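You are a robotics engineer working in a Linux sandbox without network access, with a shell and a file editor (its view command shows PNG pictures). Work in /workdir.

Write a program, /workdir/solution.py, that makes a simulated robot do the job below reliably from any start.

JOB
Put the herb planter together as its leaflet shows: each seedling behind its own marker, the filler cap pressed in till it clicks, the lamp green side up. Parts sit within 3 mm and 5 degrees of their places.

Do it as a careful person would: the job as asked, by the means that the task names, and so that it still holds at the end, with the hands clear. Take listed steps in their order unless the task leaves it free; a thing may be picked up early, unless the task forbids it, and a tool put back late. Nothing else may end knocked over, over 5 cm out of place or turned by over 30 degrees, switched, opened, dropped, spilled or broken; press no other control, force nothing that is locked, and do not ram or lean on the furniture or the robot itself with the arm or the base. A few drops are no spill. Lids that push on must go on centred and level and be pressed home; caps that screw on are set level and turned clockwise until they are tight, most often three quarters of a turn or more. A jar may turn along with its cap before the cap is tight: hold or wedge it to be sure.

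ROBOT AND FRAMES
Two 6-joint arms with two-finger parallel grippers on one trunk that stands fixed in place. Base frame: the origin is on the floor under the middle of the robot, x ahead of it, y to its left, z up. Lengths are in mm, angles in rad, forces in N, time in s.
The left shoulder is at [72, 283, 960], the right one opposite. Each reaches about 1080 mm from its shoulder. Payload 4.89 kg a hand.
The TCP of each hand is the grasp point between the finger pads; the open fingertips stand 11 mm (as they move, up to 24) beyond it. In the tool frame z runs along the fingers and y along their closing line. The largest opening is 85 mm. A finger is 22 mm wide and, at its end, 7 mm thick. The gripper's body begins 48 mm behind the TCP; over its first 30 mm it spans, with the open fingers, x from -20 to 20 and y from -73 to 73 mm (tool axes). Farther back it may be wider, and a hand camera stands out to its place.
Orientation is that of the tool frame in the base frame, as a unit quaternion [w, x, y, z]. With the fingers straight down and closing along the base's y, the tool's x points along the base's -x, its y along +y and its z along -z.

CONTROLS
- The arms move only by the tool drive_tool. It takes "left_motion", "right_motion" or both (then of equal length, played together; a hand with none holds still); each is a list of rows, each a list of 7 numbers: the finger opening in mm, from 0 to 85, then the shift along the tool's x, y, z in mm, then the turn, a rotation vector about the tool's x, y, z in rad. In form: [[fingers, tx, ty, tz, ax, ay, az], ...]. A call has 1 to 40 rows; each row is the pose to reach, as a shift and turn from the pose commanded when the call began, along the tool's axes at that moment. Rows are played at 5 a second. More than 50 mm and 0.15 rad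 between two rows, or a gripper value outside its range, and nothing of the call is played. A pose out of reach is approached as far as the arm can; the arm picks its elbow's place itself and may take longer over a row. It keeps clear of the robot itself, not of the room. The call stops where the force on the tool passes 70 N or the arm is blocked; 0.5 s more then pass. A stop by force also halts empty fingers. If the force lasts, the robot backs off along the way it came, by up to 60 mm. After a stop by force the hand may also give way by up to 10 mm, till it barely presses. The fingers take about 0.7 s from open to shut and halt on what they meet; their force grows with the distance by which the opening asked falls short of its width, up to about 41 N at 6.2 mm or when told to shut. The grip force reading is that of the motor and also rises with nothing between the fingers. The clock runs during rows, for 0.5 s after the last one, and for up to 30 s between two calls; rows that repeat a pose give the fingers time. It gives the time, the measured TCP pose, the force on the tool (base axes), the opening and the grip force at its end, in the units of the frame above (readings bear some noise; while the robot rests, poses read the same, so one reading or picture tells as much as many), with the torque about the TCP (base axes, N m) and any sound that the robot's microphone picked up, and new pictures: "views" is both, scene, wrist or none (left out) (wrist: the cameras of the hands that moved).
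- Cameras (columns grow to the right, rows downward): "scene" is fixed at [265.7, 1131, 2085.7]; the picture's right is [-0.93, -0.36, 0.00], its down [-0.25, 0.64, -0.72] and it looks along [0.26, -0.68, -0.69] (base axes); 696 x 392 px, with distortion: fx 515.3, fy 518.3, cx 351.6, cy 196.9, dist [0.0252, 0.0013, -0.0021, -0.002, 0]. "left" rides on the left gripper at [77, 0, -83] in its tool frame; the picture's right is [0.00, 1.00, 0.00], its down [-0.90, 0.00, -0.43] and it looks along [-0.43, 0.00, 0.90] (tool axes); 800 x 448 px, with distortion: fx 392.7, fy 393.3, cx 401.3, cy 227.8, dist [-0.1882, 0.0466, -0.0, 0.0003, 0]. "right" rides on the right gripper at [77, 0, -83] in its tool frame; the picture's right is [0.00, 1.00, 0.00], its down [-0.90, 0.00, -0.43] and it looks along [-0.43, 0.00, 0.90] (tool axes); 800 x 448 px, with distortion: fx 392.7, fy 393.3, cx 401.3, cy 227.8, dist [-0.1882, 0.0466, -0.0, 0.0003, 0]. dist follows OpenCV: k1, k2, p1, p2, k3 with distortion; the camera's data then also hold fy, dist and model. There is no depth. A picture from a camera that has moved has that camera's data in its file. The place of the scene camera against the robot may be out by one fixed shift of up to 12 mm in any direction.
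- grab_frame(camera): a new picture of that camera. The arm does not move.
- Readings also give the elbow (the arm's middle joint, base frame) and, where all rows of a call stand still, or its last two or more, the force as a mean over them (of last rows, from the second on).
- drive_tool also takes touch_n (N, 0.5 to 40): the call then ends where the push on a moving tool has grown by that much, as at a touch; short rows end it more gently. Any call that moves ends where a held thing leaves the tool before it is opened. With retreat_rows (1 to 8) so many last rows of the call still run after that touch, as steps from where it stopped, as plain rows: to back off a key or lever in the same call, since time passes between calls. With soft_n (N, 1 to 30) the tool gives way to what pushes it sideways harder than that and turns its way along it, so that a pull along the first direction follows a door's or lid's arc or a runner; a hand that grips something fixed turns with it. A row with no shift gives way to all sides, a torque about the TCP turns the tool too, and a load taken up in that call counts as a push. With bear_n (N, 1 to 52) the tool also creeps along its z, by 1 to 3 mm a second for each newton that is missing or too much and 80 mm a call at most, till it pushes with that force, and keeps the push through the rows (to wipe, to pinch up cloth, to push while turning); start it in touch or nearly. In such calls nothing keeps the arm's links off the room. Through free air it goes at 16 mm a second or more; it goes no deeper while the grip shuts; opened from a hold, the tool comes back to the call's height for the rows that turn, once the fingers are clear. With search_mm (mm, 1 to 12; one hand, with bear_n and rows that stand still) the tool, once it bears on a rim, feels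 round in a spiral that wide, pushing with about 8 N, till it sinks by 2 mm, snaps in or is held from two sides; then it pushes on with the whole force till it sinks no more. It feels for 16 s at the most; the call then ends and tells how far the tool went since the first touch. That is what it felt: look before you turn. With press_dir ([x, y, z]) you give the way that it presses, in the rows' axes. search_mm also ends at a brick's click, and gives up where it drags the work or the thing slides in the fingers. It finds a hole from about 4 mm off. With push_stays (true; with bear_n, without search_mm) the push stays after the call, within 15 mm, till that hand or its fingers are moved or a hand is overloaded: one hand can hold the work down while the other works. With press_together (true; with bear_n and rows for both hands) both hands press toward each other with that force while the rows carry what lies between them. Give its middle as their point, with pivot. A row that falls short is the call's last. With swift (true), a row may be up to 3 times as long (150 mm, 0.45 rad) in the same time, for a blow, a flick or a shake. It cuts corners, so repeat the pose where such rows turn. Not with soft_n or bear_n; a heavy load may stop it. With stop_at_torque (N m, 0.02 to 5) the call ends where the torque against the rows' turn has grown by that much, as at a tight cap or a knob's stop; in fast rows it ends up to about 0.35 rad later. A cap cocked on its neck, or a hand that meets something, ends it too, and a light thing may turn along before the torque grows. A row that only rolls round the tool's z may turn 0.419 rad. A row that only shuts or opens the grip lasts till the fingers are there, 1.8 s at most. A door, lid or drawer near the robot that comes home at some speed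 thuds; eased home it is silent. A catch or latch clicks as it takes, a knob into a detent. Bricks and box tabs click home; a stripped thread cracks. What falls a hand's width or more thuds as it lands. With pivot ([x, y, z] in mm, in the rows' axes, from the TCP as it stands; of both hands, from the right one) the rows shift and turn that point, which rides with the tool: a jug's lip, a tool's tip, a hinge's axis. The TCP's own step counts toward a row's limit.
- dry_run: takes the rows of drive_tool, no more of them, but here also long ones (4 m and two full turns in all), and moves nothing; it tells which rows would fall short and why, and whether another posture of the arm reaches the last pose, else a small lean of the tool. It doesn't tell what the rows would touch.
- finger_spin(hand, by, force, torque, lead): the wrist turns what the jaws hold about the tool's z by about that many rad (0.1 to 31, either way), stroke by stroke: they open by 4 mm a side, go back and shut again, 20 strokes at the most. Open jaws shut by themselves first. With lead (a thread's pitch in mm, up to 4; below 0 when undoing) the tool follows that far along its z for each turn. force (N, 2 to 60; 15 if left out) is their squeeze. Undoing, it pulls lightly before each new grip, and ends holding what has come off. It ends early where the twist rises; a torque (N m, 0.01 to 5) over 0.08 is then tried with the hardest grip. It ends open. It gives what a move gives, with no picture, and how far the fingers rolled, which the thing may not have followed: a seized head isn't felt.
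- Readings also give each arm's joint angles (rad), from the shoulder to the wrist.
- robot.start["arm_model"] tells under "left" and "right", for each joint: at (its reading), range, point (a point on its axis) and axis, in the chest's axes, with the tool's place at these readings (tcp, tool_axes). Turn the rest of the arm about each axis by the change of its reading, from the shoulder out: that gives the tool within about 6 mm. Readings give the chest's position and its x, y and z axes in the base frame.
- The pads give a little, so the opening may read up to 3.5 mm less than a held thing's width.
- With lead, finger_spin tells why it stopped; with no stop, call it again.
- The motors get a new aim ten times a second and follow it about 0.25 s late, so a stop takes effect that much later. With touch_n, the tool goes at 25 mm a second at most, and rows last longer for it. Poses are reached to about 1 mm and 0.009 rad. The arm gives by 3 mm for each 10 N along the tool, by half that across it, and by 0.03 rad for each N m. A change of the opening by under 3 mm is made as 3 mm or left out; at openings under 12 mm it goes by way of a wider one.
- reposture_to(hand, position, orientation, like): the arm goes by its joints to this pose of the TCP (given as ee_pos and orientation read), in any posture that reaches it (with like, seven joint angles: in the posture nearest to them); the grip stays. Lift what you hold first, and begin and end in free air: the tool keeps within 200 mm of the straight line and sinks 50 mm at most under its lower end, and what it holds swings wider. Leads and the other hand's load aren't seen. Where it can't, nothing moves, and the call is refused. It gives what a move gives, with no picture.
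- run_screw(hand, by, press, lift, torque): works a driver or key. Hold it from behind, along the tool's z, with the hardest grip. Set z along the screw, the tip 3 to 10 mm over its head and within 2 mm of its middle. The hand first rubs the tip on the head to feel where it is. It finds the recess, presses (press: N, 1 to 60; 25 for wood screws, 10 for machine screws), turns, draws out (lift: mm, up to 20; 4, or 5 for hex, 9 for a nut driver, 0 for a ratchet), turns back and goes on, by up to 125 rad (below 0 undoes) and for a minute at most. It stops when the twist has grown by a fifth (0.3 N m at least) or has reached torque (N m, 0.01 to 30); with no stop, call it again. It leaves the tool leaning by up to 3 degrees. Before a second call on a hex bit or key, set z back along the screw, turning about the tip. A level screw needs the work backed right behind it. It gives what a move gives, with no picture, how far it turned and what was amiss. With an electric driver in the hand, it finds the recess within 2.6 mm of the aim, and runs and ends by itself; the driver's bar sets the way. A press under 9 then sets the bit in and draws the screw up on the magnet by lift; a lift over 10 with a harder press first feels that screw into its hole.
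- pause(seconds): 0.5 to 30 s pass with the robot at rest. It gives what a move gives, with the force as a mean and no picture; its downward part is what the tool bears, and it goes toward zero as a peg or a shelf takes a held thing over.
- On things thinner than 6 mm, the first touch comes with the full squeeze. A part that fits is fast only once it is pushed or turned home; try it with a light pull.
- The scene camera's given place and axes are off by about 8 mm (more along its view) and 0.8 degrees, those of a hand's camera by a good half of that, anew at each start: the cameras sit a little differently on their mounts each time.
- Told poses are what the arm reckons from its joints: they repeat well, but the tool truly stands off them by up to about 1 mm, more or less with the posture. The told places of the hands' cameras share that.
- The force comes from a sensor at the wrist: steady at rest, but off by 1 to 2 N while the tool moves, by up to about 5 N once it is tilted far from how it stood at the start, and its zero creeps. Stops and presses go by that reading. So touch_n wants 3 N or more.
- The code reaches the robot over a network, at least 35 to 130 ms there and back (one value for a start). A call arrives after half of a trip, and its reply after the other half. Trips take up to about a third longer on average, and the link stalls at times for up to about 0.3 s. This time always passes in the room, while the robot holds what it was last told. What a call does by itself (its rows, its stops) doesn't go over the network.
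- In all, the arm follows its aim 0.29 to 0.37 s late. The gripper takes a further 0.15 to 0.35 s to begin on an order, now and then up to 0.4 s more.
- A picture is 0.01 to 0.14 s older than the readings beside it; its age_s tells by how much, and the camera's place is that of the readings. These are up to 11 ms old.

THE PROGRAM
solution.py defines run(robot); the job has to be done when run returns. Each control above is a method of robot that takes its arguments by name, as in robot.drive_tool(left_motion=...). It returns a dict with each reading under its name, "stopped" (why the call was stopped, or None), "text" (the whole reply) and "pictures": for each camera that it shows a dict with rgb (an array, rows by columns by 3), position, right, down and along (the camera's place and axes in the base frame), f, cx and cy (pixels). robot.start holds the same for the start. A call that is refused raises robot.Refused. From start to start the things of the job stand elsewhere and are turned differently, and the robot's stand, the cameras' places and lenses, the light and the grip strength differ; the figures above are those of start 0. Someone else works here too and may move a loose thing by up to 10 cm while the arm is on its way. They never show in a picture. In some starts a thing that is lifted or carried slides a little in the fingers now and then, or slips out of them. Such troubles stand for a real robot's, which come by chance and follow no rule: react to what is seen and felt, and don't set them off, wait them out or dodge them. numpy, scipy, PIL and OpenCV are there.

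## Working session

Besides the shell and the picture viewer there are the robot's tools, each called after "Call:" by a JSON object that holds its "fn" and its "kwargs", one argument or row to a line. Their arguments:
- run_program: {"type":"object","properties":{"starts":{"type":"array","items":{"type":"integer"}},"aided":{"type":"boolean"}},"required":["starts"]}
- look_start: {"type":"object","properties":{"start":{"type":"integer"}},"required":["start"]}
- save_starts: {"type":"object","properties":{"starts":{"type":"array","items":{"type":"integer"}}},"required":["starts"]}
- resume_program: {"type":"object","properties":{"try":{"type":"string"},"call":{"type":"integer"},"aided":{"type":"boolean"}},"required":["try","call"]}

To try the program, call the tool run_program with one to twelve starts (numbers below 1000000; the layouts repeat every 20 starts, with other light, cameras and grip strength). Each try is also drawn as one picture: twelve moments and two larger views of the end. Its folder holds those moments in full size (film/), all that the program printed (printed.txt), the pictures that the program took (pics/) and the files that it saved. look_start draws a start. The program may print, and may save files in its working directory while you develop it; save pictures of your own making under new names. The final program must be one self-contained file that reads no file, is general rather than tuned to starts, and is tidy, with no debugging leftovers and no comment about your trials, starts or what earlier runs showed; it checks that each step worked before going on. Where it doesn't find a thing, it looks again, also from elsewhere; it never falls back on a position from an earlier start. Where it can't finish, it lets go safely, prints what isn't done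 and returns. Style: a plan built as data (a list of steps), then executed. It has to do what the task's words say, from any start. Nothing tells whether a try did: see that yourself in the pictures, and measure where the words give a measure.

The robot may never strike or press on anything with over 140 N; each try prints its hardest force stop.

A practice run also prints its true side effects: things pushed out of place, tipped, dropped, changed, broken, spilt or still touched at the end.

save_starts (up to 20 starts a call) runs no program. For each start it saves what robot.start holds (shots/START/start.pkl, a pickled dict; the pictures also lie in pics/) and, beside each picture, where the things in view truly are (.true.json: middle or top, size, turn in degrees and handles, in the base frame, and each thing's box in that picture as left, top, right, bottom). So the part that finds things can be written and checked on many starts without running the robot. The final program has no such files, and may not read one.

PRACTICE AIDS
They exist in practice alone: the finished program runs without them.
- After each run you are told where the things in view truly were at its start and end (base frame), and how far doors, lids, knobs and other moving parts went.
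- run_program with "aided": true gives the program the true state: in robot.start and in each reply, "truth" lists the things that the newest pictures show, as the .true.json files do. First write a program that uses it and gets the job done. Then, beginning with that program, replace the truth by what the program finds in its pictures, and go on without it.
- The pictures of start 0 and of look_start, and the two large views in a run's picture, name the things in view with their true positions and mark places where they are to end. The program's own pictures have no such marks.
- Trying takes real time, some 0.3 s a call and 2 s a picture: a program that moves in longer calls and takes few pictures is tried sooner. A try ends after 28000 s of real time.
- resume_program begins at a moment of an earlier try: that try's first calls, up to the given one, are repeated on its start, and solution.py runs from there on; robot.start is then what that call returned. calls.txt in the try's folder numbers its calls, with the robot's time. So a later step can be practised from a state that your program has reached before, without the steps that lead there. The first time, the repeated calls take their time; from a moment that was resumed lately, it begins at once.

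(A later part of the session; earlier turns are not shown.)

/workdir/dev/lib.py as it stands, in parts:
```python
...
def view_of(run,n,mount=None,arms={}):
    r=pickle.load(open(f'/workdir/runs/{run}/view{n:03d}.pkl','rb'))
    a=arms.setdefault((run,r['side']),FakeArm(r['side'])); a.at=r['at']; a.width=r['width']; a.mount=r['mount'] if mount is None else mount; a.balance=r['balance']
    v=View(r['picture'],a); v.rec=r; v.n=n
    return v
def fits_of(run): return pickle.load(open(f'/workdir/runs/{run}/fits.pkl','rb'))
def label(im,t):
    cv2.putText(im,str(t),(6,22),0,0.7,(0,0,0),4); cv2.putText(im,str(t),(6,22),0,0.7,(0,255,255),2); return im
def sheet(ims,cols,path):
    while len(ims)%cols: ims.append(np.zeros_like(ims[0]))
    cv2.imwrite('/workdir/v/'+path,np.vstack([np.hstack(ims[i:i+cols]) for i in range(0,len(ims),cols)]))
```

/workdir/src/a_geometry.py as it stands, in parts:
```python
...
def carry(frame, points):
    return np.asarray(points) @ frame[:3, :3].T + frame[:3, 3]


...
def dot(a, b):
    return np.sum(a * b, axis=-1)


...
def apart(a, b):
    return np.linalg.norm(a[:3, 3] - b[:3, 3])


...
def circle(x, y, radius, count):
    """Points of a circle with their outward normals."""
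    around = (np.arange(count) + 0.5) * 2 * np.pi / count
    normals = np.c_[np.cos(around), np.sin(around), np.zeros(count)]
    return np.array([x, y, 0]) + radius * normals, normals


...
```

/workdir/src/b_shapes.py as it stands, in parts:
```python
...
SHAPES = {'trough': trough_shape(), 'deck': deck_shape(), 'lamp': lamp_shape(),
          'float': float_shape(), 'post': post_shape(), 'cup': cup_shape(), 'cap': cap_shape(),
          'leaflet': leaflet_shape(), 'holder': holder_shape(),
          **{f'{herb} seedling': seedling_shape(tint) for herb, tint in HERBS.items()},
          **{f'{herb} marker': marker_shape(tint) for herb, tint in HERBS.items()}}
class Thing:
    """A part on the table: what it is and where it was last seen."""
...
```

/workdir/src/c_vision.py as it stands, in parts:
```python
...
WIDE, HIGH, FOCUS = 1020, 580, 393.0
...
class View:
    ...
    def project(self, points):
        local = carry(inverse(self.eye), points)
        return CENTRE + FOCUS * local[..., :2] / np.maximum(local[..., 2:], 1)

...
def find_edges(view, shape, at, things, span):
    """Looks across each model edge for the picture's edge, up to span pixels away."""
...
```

```bash
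cd /workdir; for s in 0 12 19; do echo == $s; grep -v -e ' view ' -e 'call' runs/010_start$s/trace.txt | cut -c1-170; done
```

```text
== 0
   6.3   fit#0 deck [0, 1, 2] [ 785.13 -260.95  779.14] d [ 3.13  1.05 -0.86] [0.07 0.08 0.  ] e0.97 c0.90 n616
   7.3   fit#8 deck [0, 1, 2, 3, 4, 5] [ 789.83 -254.9   778.98] d [ 4.7   6.04 -0.16] [-0.06 -0.02 -0.01] e1.00 c0.98 n1217
   7.5   fit#9 deck [0, 1, 2, 3, 4, 5] [ 789.83 -254.9   779.03] d [-0.    0.    0.06] [-0. -0.  0.] e1.00 c0.98 n1217
  17.4   fit#10 trough [0, 1, 2, 3, 4, 5] [789.88   0.24 823.98] d [ 1.88 -1.76 -0.05] [ 0.   -0.07 -0.  ] e0.96 c0.98 n547
  17.4   fit#11 trough [0, 1, 2, 3, 4, 5] [789.96   0.35 823.89] d [ 1.96 -1.65 -0.14] [-0.02 -0.08 -0.03] e0.60 c0.97 n563
  18.7   fit#18 trough [6, 7, 8, 9, 10, 11] [789.99  -0.18 825.42] d [ 0.1  -0.42  1.43] [ 0.04 -0.13  0.08] e0.96 c0.97 n650
  18.8   fit#19 trough [6, 7, 8, 9, 10, 11] [789.99  -0.18 825.36] d [ 0.01 -0.   -0.06] [0. 0. 0.] e0.96 c0.97 n650
  20.6   fit#20 lamp [0, 1, 2, 3, 4, 5] [ 789.88 -366.87  785.21] d [ 1.88 -2.87 -1.14] [-0.18  0.04 -0.01] e0.94 c0.85 n1290
  20.7   fit#21 lamp [0, 1, 2, 3, 4, 5] [ 832.49 -366.88  785.22] d [ 2.49 -2.88 -1.14] [-0.11  0.01 -3.77] e0.66 c0.70 n1288
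  22.8   fit#24 post [0, 1, 2, 3, 4, 5] [977.42 530.95 957.73] d [0.42 0.95 0.37] [ 0.04 -0.08 -0.  ] e0.88 c0.70 n91
  22.9   fit#25 post [0, 1, 2, 3, 4, 5] [977.46 572.92 957.45] d [0.46 0.92 0.09] [ 0.07 -0.02  7.73] e0.90 c0.70 n64
  23.0   fit#26 post [0, 1, 2, 3, 4, 5] [1016.37  598.51  957.74] d [ 0.37 -0.49  0.38] [ 0.07  0.08 -0.  ] e0.88 c0.70 n71
  23.2   fit#28 post [0, 1, 2, 3, 4, 5] [ 734.88 -419.65  956.21] d [ 0.88 -1.65 -1.15] [-0.03 -0.02 -3.37] e0.70 c0.70 n602
  23.3   fit#29 post [0, 1, 2, 3, 4, 5] [ 665.05 -420.05  956.12] d [ 0.05  0.95 -1.23] [0.1  0.13 0.  ] e0.65 c0.70 n496
  23.4   fit#31 post [0, 1, 2, 3, 4, 5] [1040.    627.22  957.12] d [-0.   -1.78 -0.24] [-0.03  0.13 -0.01] e0.76 c0.70 n66
  25.7   fit#32 float [0, 1, 2, 3, 4, 5] [ 819.62 -419.85  862.11] d [-1.38  1.15 -2.25] [ 0.08 -0.19  2.58] e0.76 c0.94 n503
  27.2   fit#40 cap [0, 1, 2, 3, 4, 5] [ 904.31 -416.97  775.84] d [-0.69  1.03 -1.51] [ 0.01 -0.4  -2.61] e0.78 c0.90 n168
  31.5   fit#41 cup [6, 7, 8, 9, 10, 11] [749.34 280.12 813.63] d [ 0.34 -0.88  0.27] [ 0.31 -0.2  -1.98] e0.70 c1.00 n365
  31.6   fit#42 cup [6, 7, 8, 9, 10, 11] [674.28 279.92 813.6 ] d [ 0.28 -1.08  0.24] [ 0.39 -0.09  0.09] e0.65 c1.00 n335
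 110.6   fit#51 cup [6, 7, 8, 9, 10, 11] [966.88 273.59 779.38] d [-1.12  1.59  0.9 ] [0.05 0.36 6.25] e0.86 c0.98 n236
 112.4   fit#57 sage seedling [6, 7, 8, 9, 10, 11] [674.75 204.9  825.97] d [ 0.75 -1.1  -0.38] [ 0.24  0.12 -2.78] e0.64 c0.99 n247
 116.2   fit#59 sage marker [6, 7, 8, 9, 10, 11] [675.17 360.42 809.51] d [ 1.17  1.42 -0.85] [ 0.01 -0.23 -0.27] e0.60 c0.99 n225
 117.6   fit#61 dill seedling [6, 7, 8, 9, 10, 11] [749.86 205.21 826.23] d [ 0.86  2.21 -0.12] [0.23 0.09 0.18] e0.69 c0.96 n268
 121.4   fit#63 dill marker [6, 7, 8, 9, 10, 11] [749.5  360.41 810.41] d [0.5  1.41 0.06] [-0.21 -0.35 -1.19] e0.71 c0.86 n228
 123.5   fit#71 mint seedling [6, 7, 8, 9, 10, 11] [824.95 205.19 825.98] d [ 0.95  2.19 -0.38] [0.01 0.01 2.52] e0.73 c0.88 n278
 137.1   fit#82 mint marker [0, 1, 2, 3, 4, 5] [828.37 209.25 810.59] d [1.37 3.25 0.23] [-0.05 -0.08  7.06] e0.64 c0.70 n32
 137.1 deck [ 789.82 -254.9   771.03] [ 0. -0.  1.]
 137.1 trough [790.12  -0.15 787.86] [-0. -0.  1.]
 137.1 lamp [ 789.87 -366.9   777.21] [0. 0. 1.]
 137.1 post [977.48 573.04 857.95] [-0. -0.  1.]
 137.1 post [1016.23  598.64  858.24] [ 0. -0.  1.]
 137.1 float [ 819.8  -419.77  809.11] [-0. -0.  1.]
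 137.1 cap [ 904.38 -416.97  766.34] [-0.01  0.    1.  ]
 137.1 cup [749.44 280.26 786.13] [-0.   -0.01  1.  ]
 137.1 cup [674.32 280.11 786.1 ] [-0.   -0.01  1.  ]
 137.1 cup [940.36 277.67 773.37] [ 0.96 -0.15  0.22]
 137.1 sage seedling [674.68 205.05 791.97] [ 0. -0.  1.]
 137.1 sage marker [675.27 360.43 784.51] [-0. -0.  1.]
 137.1 dill seedling [749.8  205.34 792.23] [ 0. -0.  1.]
 137.1 dill marker [749.65 360.31 785.41] [-0.01  0.    1.  ]
 137.1 mint seedling [824.94 205.2  791.98] [ 0. -0.  1.]
 137.1 mint marker [828.41 209.23 785.59] [-0.  0.  1.]
 137.1 end
== 12
   7.1   fit#0 deck [0, 1, 2] [ 799.31 -309.01  780.05] d [-0.69  0.99  0.05] [ 0.02 -0.15  0.02] e0.94 c0.93 n637
   7.2   fit#1 deck [0, 1, 2] [ 799.32 -285.03  780.05] d [-0.68  0.97  0.05] [-0.44 -0.14 -0.1 ] e0.59 c0.68 n608
   8.2   fit#8 deck [0, 1, 2, 3, 4, 5] [ 789.47 -305.14  779.36] d [-9.84  3.87 -0.7 ] [-0.03  0.25 -0.03] e0.97 c0.97 n1256
   8.3   fit#9 deck [0, 1, 2, 3, 4, 5] [ 789.47 -305.14  779.36] d [ 0. -0.  0.] [ 0. -0. -0.] e0.97 c0.97 n1256
  17.2   fit#10 trough [0, 1, 2, 3, 4, 5] [789.69 -50.03 824.41] d [1.69 1.97 0.06] [ 0.   -0.07 -0.06] e0.96 c1.00 n536
  17.3   fit#11 trough [0, 1, 2, 3, 4, 5] [789.74 -49.97 824.35] d [ 1.74  2.03 -0.01] [ 0.01 -0.06 -0.09] e0.60 c1.00 n575
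  18.5   fit#18 trough [6, 7, 8, 9, 10, 11] [790.19 -49.71 825.65] d [0.5  0.32 1.24] [0.05 0.08 0.11] e0.95 c0.81 n629
  18.7   fit#19 trough [6, 7, 8, 9, 10, 11] [790.19 -49.71 825.66] d [-0.    0.    0.01] [-0. -0. -0.] e0.96 c0.81 n629
  20.6   fit#20 lamp [0, 1, 2, 3, 4, 5] [ 789.6  -417.09  785.56] d [ 1.6   0.91 -1.1 ] [-0.13  0.12 -0.04] e0.97 c0.85 n1277
  20.7   fit#21 lamp [0, 1, 2, 3, 4, 5] [ 831.23 -417.11  785.52] d [ 1.23  0.89 -1.14] [-0.05  0.08 -0.03] e0.68 c0.71 n1287
  23.3   fit#24 post [0, 1, 2, 3, 4, 5] [974.19 530.61 957.67] d [0.19 0.61 0.01] [0.06 0.   0.01] e0.92 c0.70 n80
  23.4   fit#25 post [0, 1, 2, 3, 4, 5] [1002.58  563.    956.37] d [-1.42 -3.   -1.29] [-0.07  0.29 -0.01] e0.89 c0.70 n77
  23.5   fit#26 post [0, 1, 2, 3, 4, 5] [ 664.54 -470.11  956.55] d [-0.46 -1.11 -1.1 ] [-0.03 -0.05 -0.11] e0.64 c0.70 n463
  23.5   fit#27 post [0, 1, 2, 3, 4, 5] [1008.26  548.23  956.65] d [-1.74 -2.77 -1.01] [-0.23  0.11  1.26] e0.80 c0.70 n89
  23.6   fit#28 post [0, 1, 2, 3, 4, 5] [974.96 489.57 957.74] d [ 0.96 -1.43  0.08] [ 0.03  0.05 -0.  ] e0.74 c0.70 n112
  23.7   fit#29 post [0, 1, 2, 3, 4, 5] [948.14 500.33 957.86] d [1.14 0.33 0.2 ] [ 0.11  0.03 -9.73] e0.80 c0.70 n85
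  23.8   fit#30 post [0, 1, 2, 3, 4, 5] [ 734.48 -469.81  956.65] d [ 0.48 -0.81 -1.01] [-0.07  0.01  0.02] e0.68 c0.70 n556
  26.2   fit#32 float [0, 1, 2, 3, 4, 5] [ 819.64 -470.06  862.68] d [ 1.64 -1.06 -1.98] [-0.1   0.15  1.74] e0.73 c0.78 n506
  26.9   fit#39 float [0, 1, 2, 3, 4, 5] [1071.13  701.86  865.43] d [1.13 0.86 0.77] [ 0.06 -0.03 -0.01] e0.66 c0.90 n33
  27.5   fit#40 cap [0, 1, 2, 3, 4, 5] [ 904.26 -467.12  776.13] d [ 2.26 -1.12 -1.53] [-0.04 -0.38 -2.6 ] e0.78 c0.97 n194
  31.4   fit#41 cup [6, 7, 8, 9, 10, 11] [772.27 415.54 805.91] d [-0.73 -0.46  0.25] [ 0.12 -0.15  4.59] e0.86 c0.96 n283
  31.5   fit#42 cup [6, 7, 8, 9, 10, 11] [749.7  230.46 813.8 ] d [0.7  0.46 0.14] [ 0.01 -0.12  1.84] e0.71 c1.00 n370
  31.6   fit#43 cup [6, 7, 8, 9, 10, 11] [674.7  230.43 813.92] d [0.7  0.43 0.26] [-0.01  0.05  0.62] e0.71 c0.95 n373
  33.5   fit#49 sage seedling [6, 7, 8, 9, 10, 11] [675.12 155.21 826.06] d [ 1.12  0.21 -0.6 ] [0.14 0.14 0.  ] e0.68 c0.94 n269
  37.7   fit#51 sage marker [6, 7, 8, 9, 10, 11] [674.99 310.5  810.48] d [ 0.99 -0.5  -0.18] [ 0.14 -0.38  0.13] e0.69 c0.99 n267
  39.2   fit#53 dill seedling [6, 7, 8, 9, 10, 11] [750.16 155.42 826.41] d [ 1.16  0.42 -0.25] [-0.14  0.22  0.02] e0.71 c0.99 n253
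  43.3   fit#55 dill marker [6, 7, 8, 9, 10, 11] [749.84 310.59 810.48] d [ 0.84 -0.41 -0.18] [-0.02 -0.67  0.23] e0.72 c0.80 n227
  44.8   fit#58 mint seedling [6, 7, 8, 9, 10, 11] [825.06 155.54 826.  ] d [ 1.06  0.54 -0.65] [ 0.    0.17 -3.18] e0.77 c0.90 n284
  49.0   fit#60 mint marker [6, 7, 8, 9, 10, 11] [825.16 311.01 810.5 ] d [ 1.16  0.01 -0.16] [-0.11 -0.39 -0.95] e0.57 c0.78 n256
  49.3 deck [ 789.46 -305.14  771.36] [0. 0. 1.]
  49.3 trough [790.19 -49.68 788.16] [ 0. -0.  1.]
  49.3 lamp [ 789.59 -417.11  777.56] [0. 0. 1.]
  49.3 post [974.18 530.71 858.17] [ 0. -0.  1.]
  49.3 post [1002.07  562.87  856.87] [0.01 0.   1.  ]
  49.3 float [ 819.5  -470.16  809.68] [0. 0. 1.]
  49.3 cap [ 904.33 -467.12  766.63] [-0.01  0.    1.  ]
  49.3 cup [772.34 415.6  778.41] [-0. -0.  1.]
  49.3 cup [674.68 230.42 786.42] [0. 0. 1.]
  49.3 cup [749.75 230.46 786.3 ] [-0. -0.  1.]
  49.3 sage seedling [675.04 155.29 792.06] [ 0. -0.  1.]
  49.3 sage marker [675.16 310.56 785.48] [-0.01 -0.    1.  ]
  49.3 dill seedling [750.03 155.34 792.41] [0. 0. 1.]
  49.3 dill marker [750.13 310.58 785.48] [-0.01  0.    1.  ]
  49.3 mint seedling [824.95 155.54 792.  ] [ 0. -0.  1.]
  49.3 mint marker [825.33 310.96 785.5 ] [-0.01  0.    1.  ]
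  49.3 end
== 19
   7.6   fit#0 deck [0, 1, 2] [ 787.26 -202.42  780.22] d [-0.74 -0.42  0.22] [-0.07 -0.04 -0.05] e0.95 c0.95 n624
   8.0   fit#5 deck [0, 1, 2] [ 859.19 -202.48  780.24] d [-0.81 -0.48  0.24] [-0.05 -0.02 -0.07] e0.59 c0.81 n553
   8.6   fit#8 deck [0, 1, 2, 3, 4, 5] [ 789.94 -204.75  780.3 ] d [ 2.69 -2.33  0.08] [0.13 0.12 0.09] e0.98 c0.98 n1225
   8.8   fit#9 deck [0, 1, 2, 3, 4, 5] [ 789.94 -204.75  780.29] d [ 0.    0.   -0.01] [0.01 0.01 0.  ] e0.98 c0.98 n1225
  18.3   fit#10 trough [0, 1, 2, 3, 4, 5] [789.85  50.34 825.4 ] d [1.85 0.34 0.11] [-0.   -0.09  0.05] e0.95 c1.00 n494
  18.4   fit#11 trough [0, 1, 2, 3, 4, 5] [789.9   50.35 825.3 ] d [1.9  0.35 0.01] [-0.03 -0.12  0.03] e0.59 c1.00 n481
  19.6   fit#18 trough [6, 7, 8, 9, 10, 11] [790.05  50.14 824.81] d [ 0.2  -0.2  -0.58] [0.05 0.02 0.05] e0.96 c0.99 n652
  19.7   fit#19 trough [6, 7, 8, 9, 10, 11] [790.05  50.14 824.88] d [0.   0.   0.07] [ 0. -0.  0.] e0.96 c0.99 n652
  21.5   fit#20 lamp [0, 1, 2, 3, 4, 5] [ 790.07 -316.76  786.33] d [ 2.07 -0.76  0.45] [-0.17  0.08  0.02] e0.92 c0.83 n1284
  21.7   fit#21 lamp [0, 1, 2, 3, 4, 5] [ 830.39 -316.74  786.28] d [ 0.39 -0.74  0.4 ] [-0.16  0.07  0.04] e0.65 c0.69 n1267
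  24.0   fit#25 post [0, 1, 2, 3, 4, 5] [1012.4   557.94  956.27] d [-0.6  -2.06 -0.61] [-0.    0.22 -0.  ] e0.88 c0.70 n80
  24.1   fit#26 post [0, 1, 2, 3, 4, 5] [994.61 558.68 955.88] d [-0.39 -1.32 -1.01] [0.04 0.22 0.  ] e0.95 c0.70 n70
  24.2   fit#27 post [0, 1, 2, 3, 4, 5] [ 665.3  -369.84  957.44] d [0.3  0.16 0.56] [-0.12  0.06 -0.  ] e0.58 c0.70 n479
  24.4   fit#29 post [0, 1, 2, 3, 4, 5] [ 734.94 -369.61  957.96] d [0.94 0.39 1.08] [-0.11 -0.02 -0.07] e0.63 c0.70 n574
  27.0   fit#33 float [0, 1, 2, 3, 4, 5] [ 820.37 -369.29  863.51] d [-0.63  0.71 -0.37] [-0.22  0.24 -1.66] e0.70 c1.00 n508
  27.1   fit#34 float [0, 1, 2, 3, 4, 5] [980.57 626.96 864.6 ] d [0.57 0.96 0.72] [ 0.06 -0.   -0.  ] e0.58 c0.85 n21
  28.3   fit#41 cap [0, 1, 2, 3, 4, 5] [ 904.73 -366.76  776.68] d [-0.27  0.24 -0.21] [ 0.04 -0.41 -3.77] e0.75 c0.80 n192
  32.5   fit#42 cup [6, 7, 8, 9, 10, 11] [812.08 338.76 813.09] d [0.08 0.76 0.21] [-0.01  0.03  4.87] e0.75 c0.87 n477
  32.6   fit#43 cup [6, 7, 8, 9, 10, 11] [662.29 328.74 813.65] d [ 0.29 -0.26  0.76] [ 0.38 -0.19 -0.79] e0.64 c1.00 n344
  32.7   fit#44 cup [6, 7, 8, 9, 10, 11] [737.27 333.85 813.45] d [ 0.27 -1.15  0.57] [ 0.19  0.32 -0.98] e0.69 c0.94 n373
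  34.5   fit#50 sage seedling [6, 7, 8, 9, 10, 11] [667.63 254.23 825.74] d [-0.37  0.23 -0.14] [-0.29 -0.01 -2.86] e0.61 c0.96 n247
  38.7   fit#52 sage marker [6, 7, 8, 9, 10, 11] [658.15 409.19 809.2 ] d [-0.85 -0.81 -0.68] [-0.18 -0.46  3.27] e0.59 c0.99 n182
  40.2   fit#54 dill seedling [6, 7, 8, 9, 10, 11] [742.68 259.21 826.15] d [-0.32 -0.79  0.26] [-0.18  0.07  2.1 ] e0.64 c0.99 n239
  44.4   fit#56 dill marker [6, 7, 8, 9, 10, 11] [732.35 413.65 810.03] d [1.35 0.65 0.14] [-0.25 -0.43  2.95] e0.68 c0.89 n247
  46.6   fit#63 mint seedling [6, 7, 8, 9, 10, 11] [817.45 264.14 825.14] d [-0.55  1.14 -0.74] [-0.15  0.27  3.02] e0.69 c0.94 n275
  60.4   fit#71 mint marker [0, 1, 2, 3, 4, 5] [808.81 420.62 808.98] d [-0.19 -1.38 -0.9 ] [-0.15  0.02  2.44] e0.78 c0.98 n71
  60.6   fit#73 mint marker [0, 1, 2, 3, 4, 5] [808.3  437.8  808.62] d [-0.7  -2.2  -1.26] [ 0.05 -0.11  1.35] e0.60 c0.61 n66
  61.0 deck [ 789.93 -204.74  772.29] [ 0. -0.  1.]
  61.0 trough [790.1   50.18 787.38] [-0. -0.  1.]
  61.0 lamp [ 790.06 -316.78  778.33] [0. 0. 1.]
  61.0 post [994.22 558.75 856.38] [ 0. -0.  1.]
  61.0 post [ 734.97 -369.79  858.46] [-0.  0.  1.]
  61.0 float [ 820.14 -369.49  810.51] [0. 0. 1.]
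  61.0 cap [ 904.8  -366.76  767.18] [-0.01 -0.    1.  ]
  61.0 cup [812.06 338.75 785.59] [0. 0. 1.]
  61.0 cup [737.11 333.94 785.95] [ 0.01 -0.    1.  ]
  61.0 cup [662.38 328.92 786.15] [-0.   -0.01  1.  ]
  61.0 sage seedling [667.63 254.06 791.74] [-0.    0.01  1.  ]
  61.0 sage marker [658.35 409.12 784.2 ] [-0.01  0.    1.  ]
  61.0 dill seedling [742.64 259.11 792.15] [0. 0. 1.]
  61.0 dill marker [732.54 413.54 785.03] [-0.01  0.    1.  ]
  61.0 mint seedling [817.28 264.05 791.14] [0. 0. 1.]
  61.0 mint marker [808.8  420.55 783.98] [0. 0. 1.]
  61.0 end
```

```bash
cd /workdir/dev; cat > sf.py <<'EOF'
from lib import *
# fit overlays: run fit#[:view,view] ...   (crops around the part)
def overlay(run,f,n,tag,S=400):
    v=view_of(run,n,f['mount']); sh=SHAPES[f['kind']]
    u=np.clip(v.project(carry(f['at'],sh.skin)),0,[WIDE,HIGH]); c=(u.min(0)+u.max(0))/2; half=max((u.max(0)-u.min(0)).max()/2+10,40); sc=S/2/half
    M=np.array([[sc,0,S/2-sc*c[0]],[0,sc,S/2-sc*c[1]]])
    im=cv2.warpAffine(v.rgb[:,:,::-1],M,(S,S),flags=cv2.INTER_CUBIC)
    p,nr,tg,w,cl=find_edges(v,sh,f['at'],[Thing(f['kind'],f['at'])]+[Thing(*t) for t in f['things']],2.0)
    miss=dot(v.project(p)-tg,nr)*min(1,apart(v.eye,f['at'])/200)
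    for q,m,c_ in zip(v.project(p)@M[:,:2].T+M[:,2],miss,cl):
        cv2.circle(im,(int(q[0]*16),int(q[1]*16)),18,(0,255,0) if abs(m)<0.9 and c_>0.25 else (0,0,255),-1,cv2.LINE_AA,4)
    return label(im,f"{tag} {f['kind']} v{n}")
if __name__=='__main__':
    run=sys.argv[1]; F=fits_of(run); jobs=[]
    for a in sys.argv[2:]:
        k=int(a.split(':')[0]); f=F[k]
        jobs+=[(f,n,f'#{k}') for n in ([int(x) for x in a.split(':')[1].split(',')] if ':' in a else f['views'][-2:])]
    S=400 if len(jobs)>4 else 700
    ims=[overlay(run,*j,S) for j in jobs]
    sheet(ims,min(len(ims),4 if len(ims)>6 else 3 if len(ims)>4 else 2),'sf.png')
EOF
python3 sf.py 010_start12 60:6,7,9,11 53:7,9 42:7,11 26:1,4 32:4 40:4
```

```text
(no output)
```

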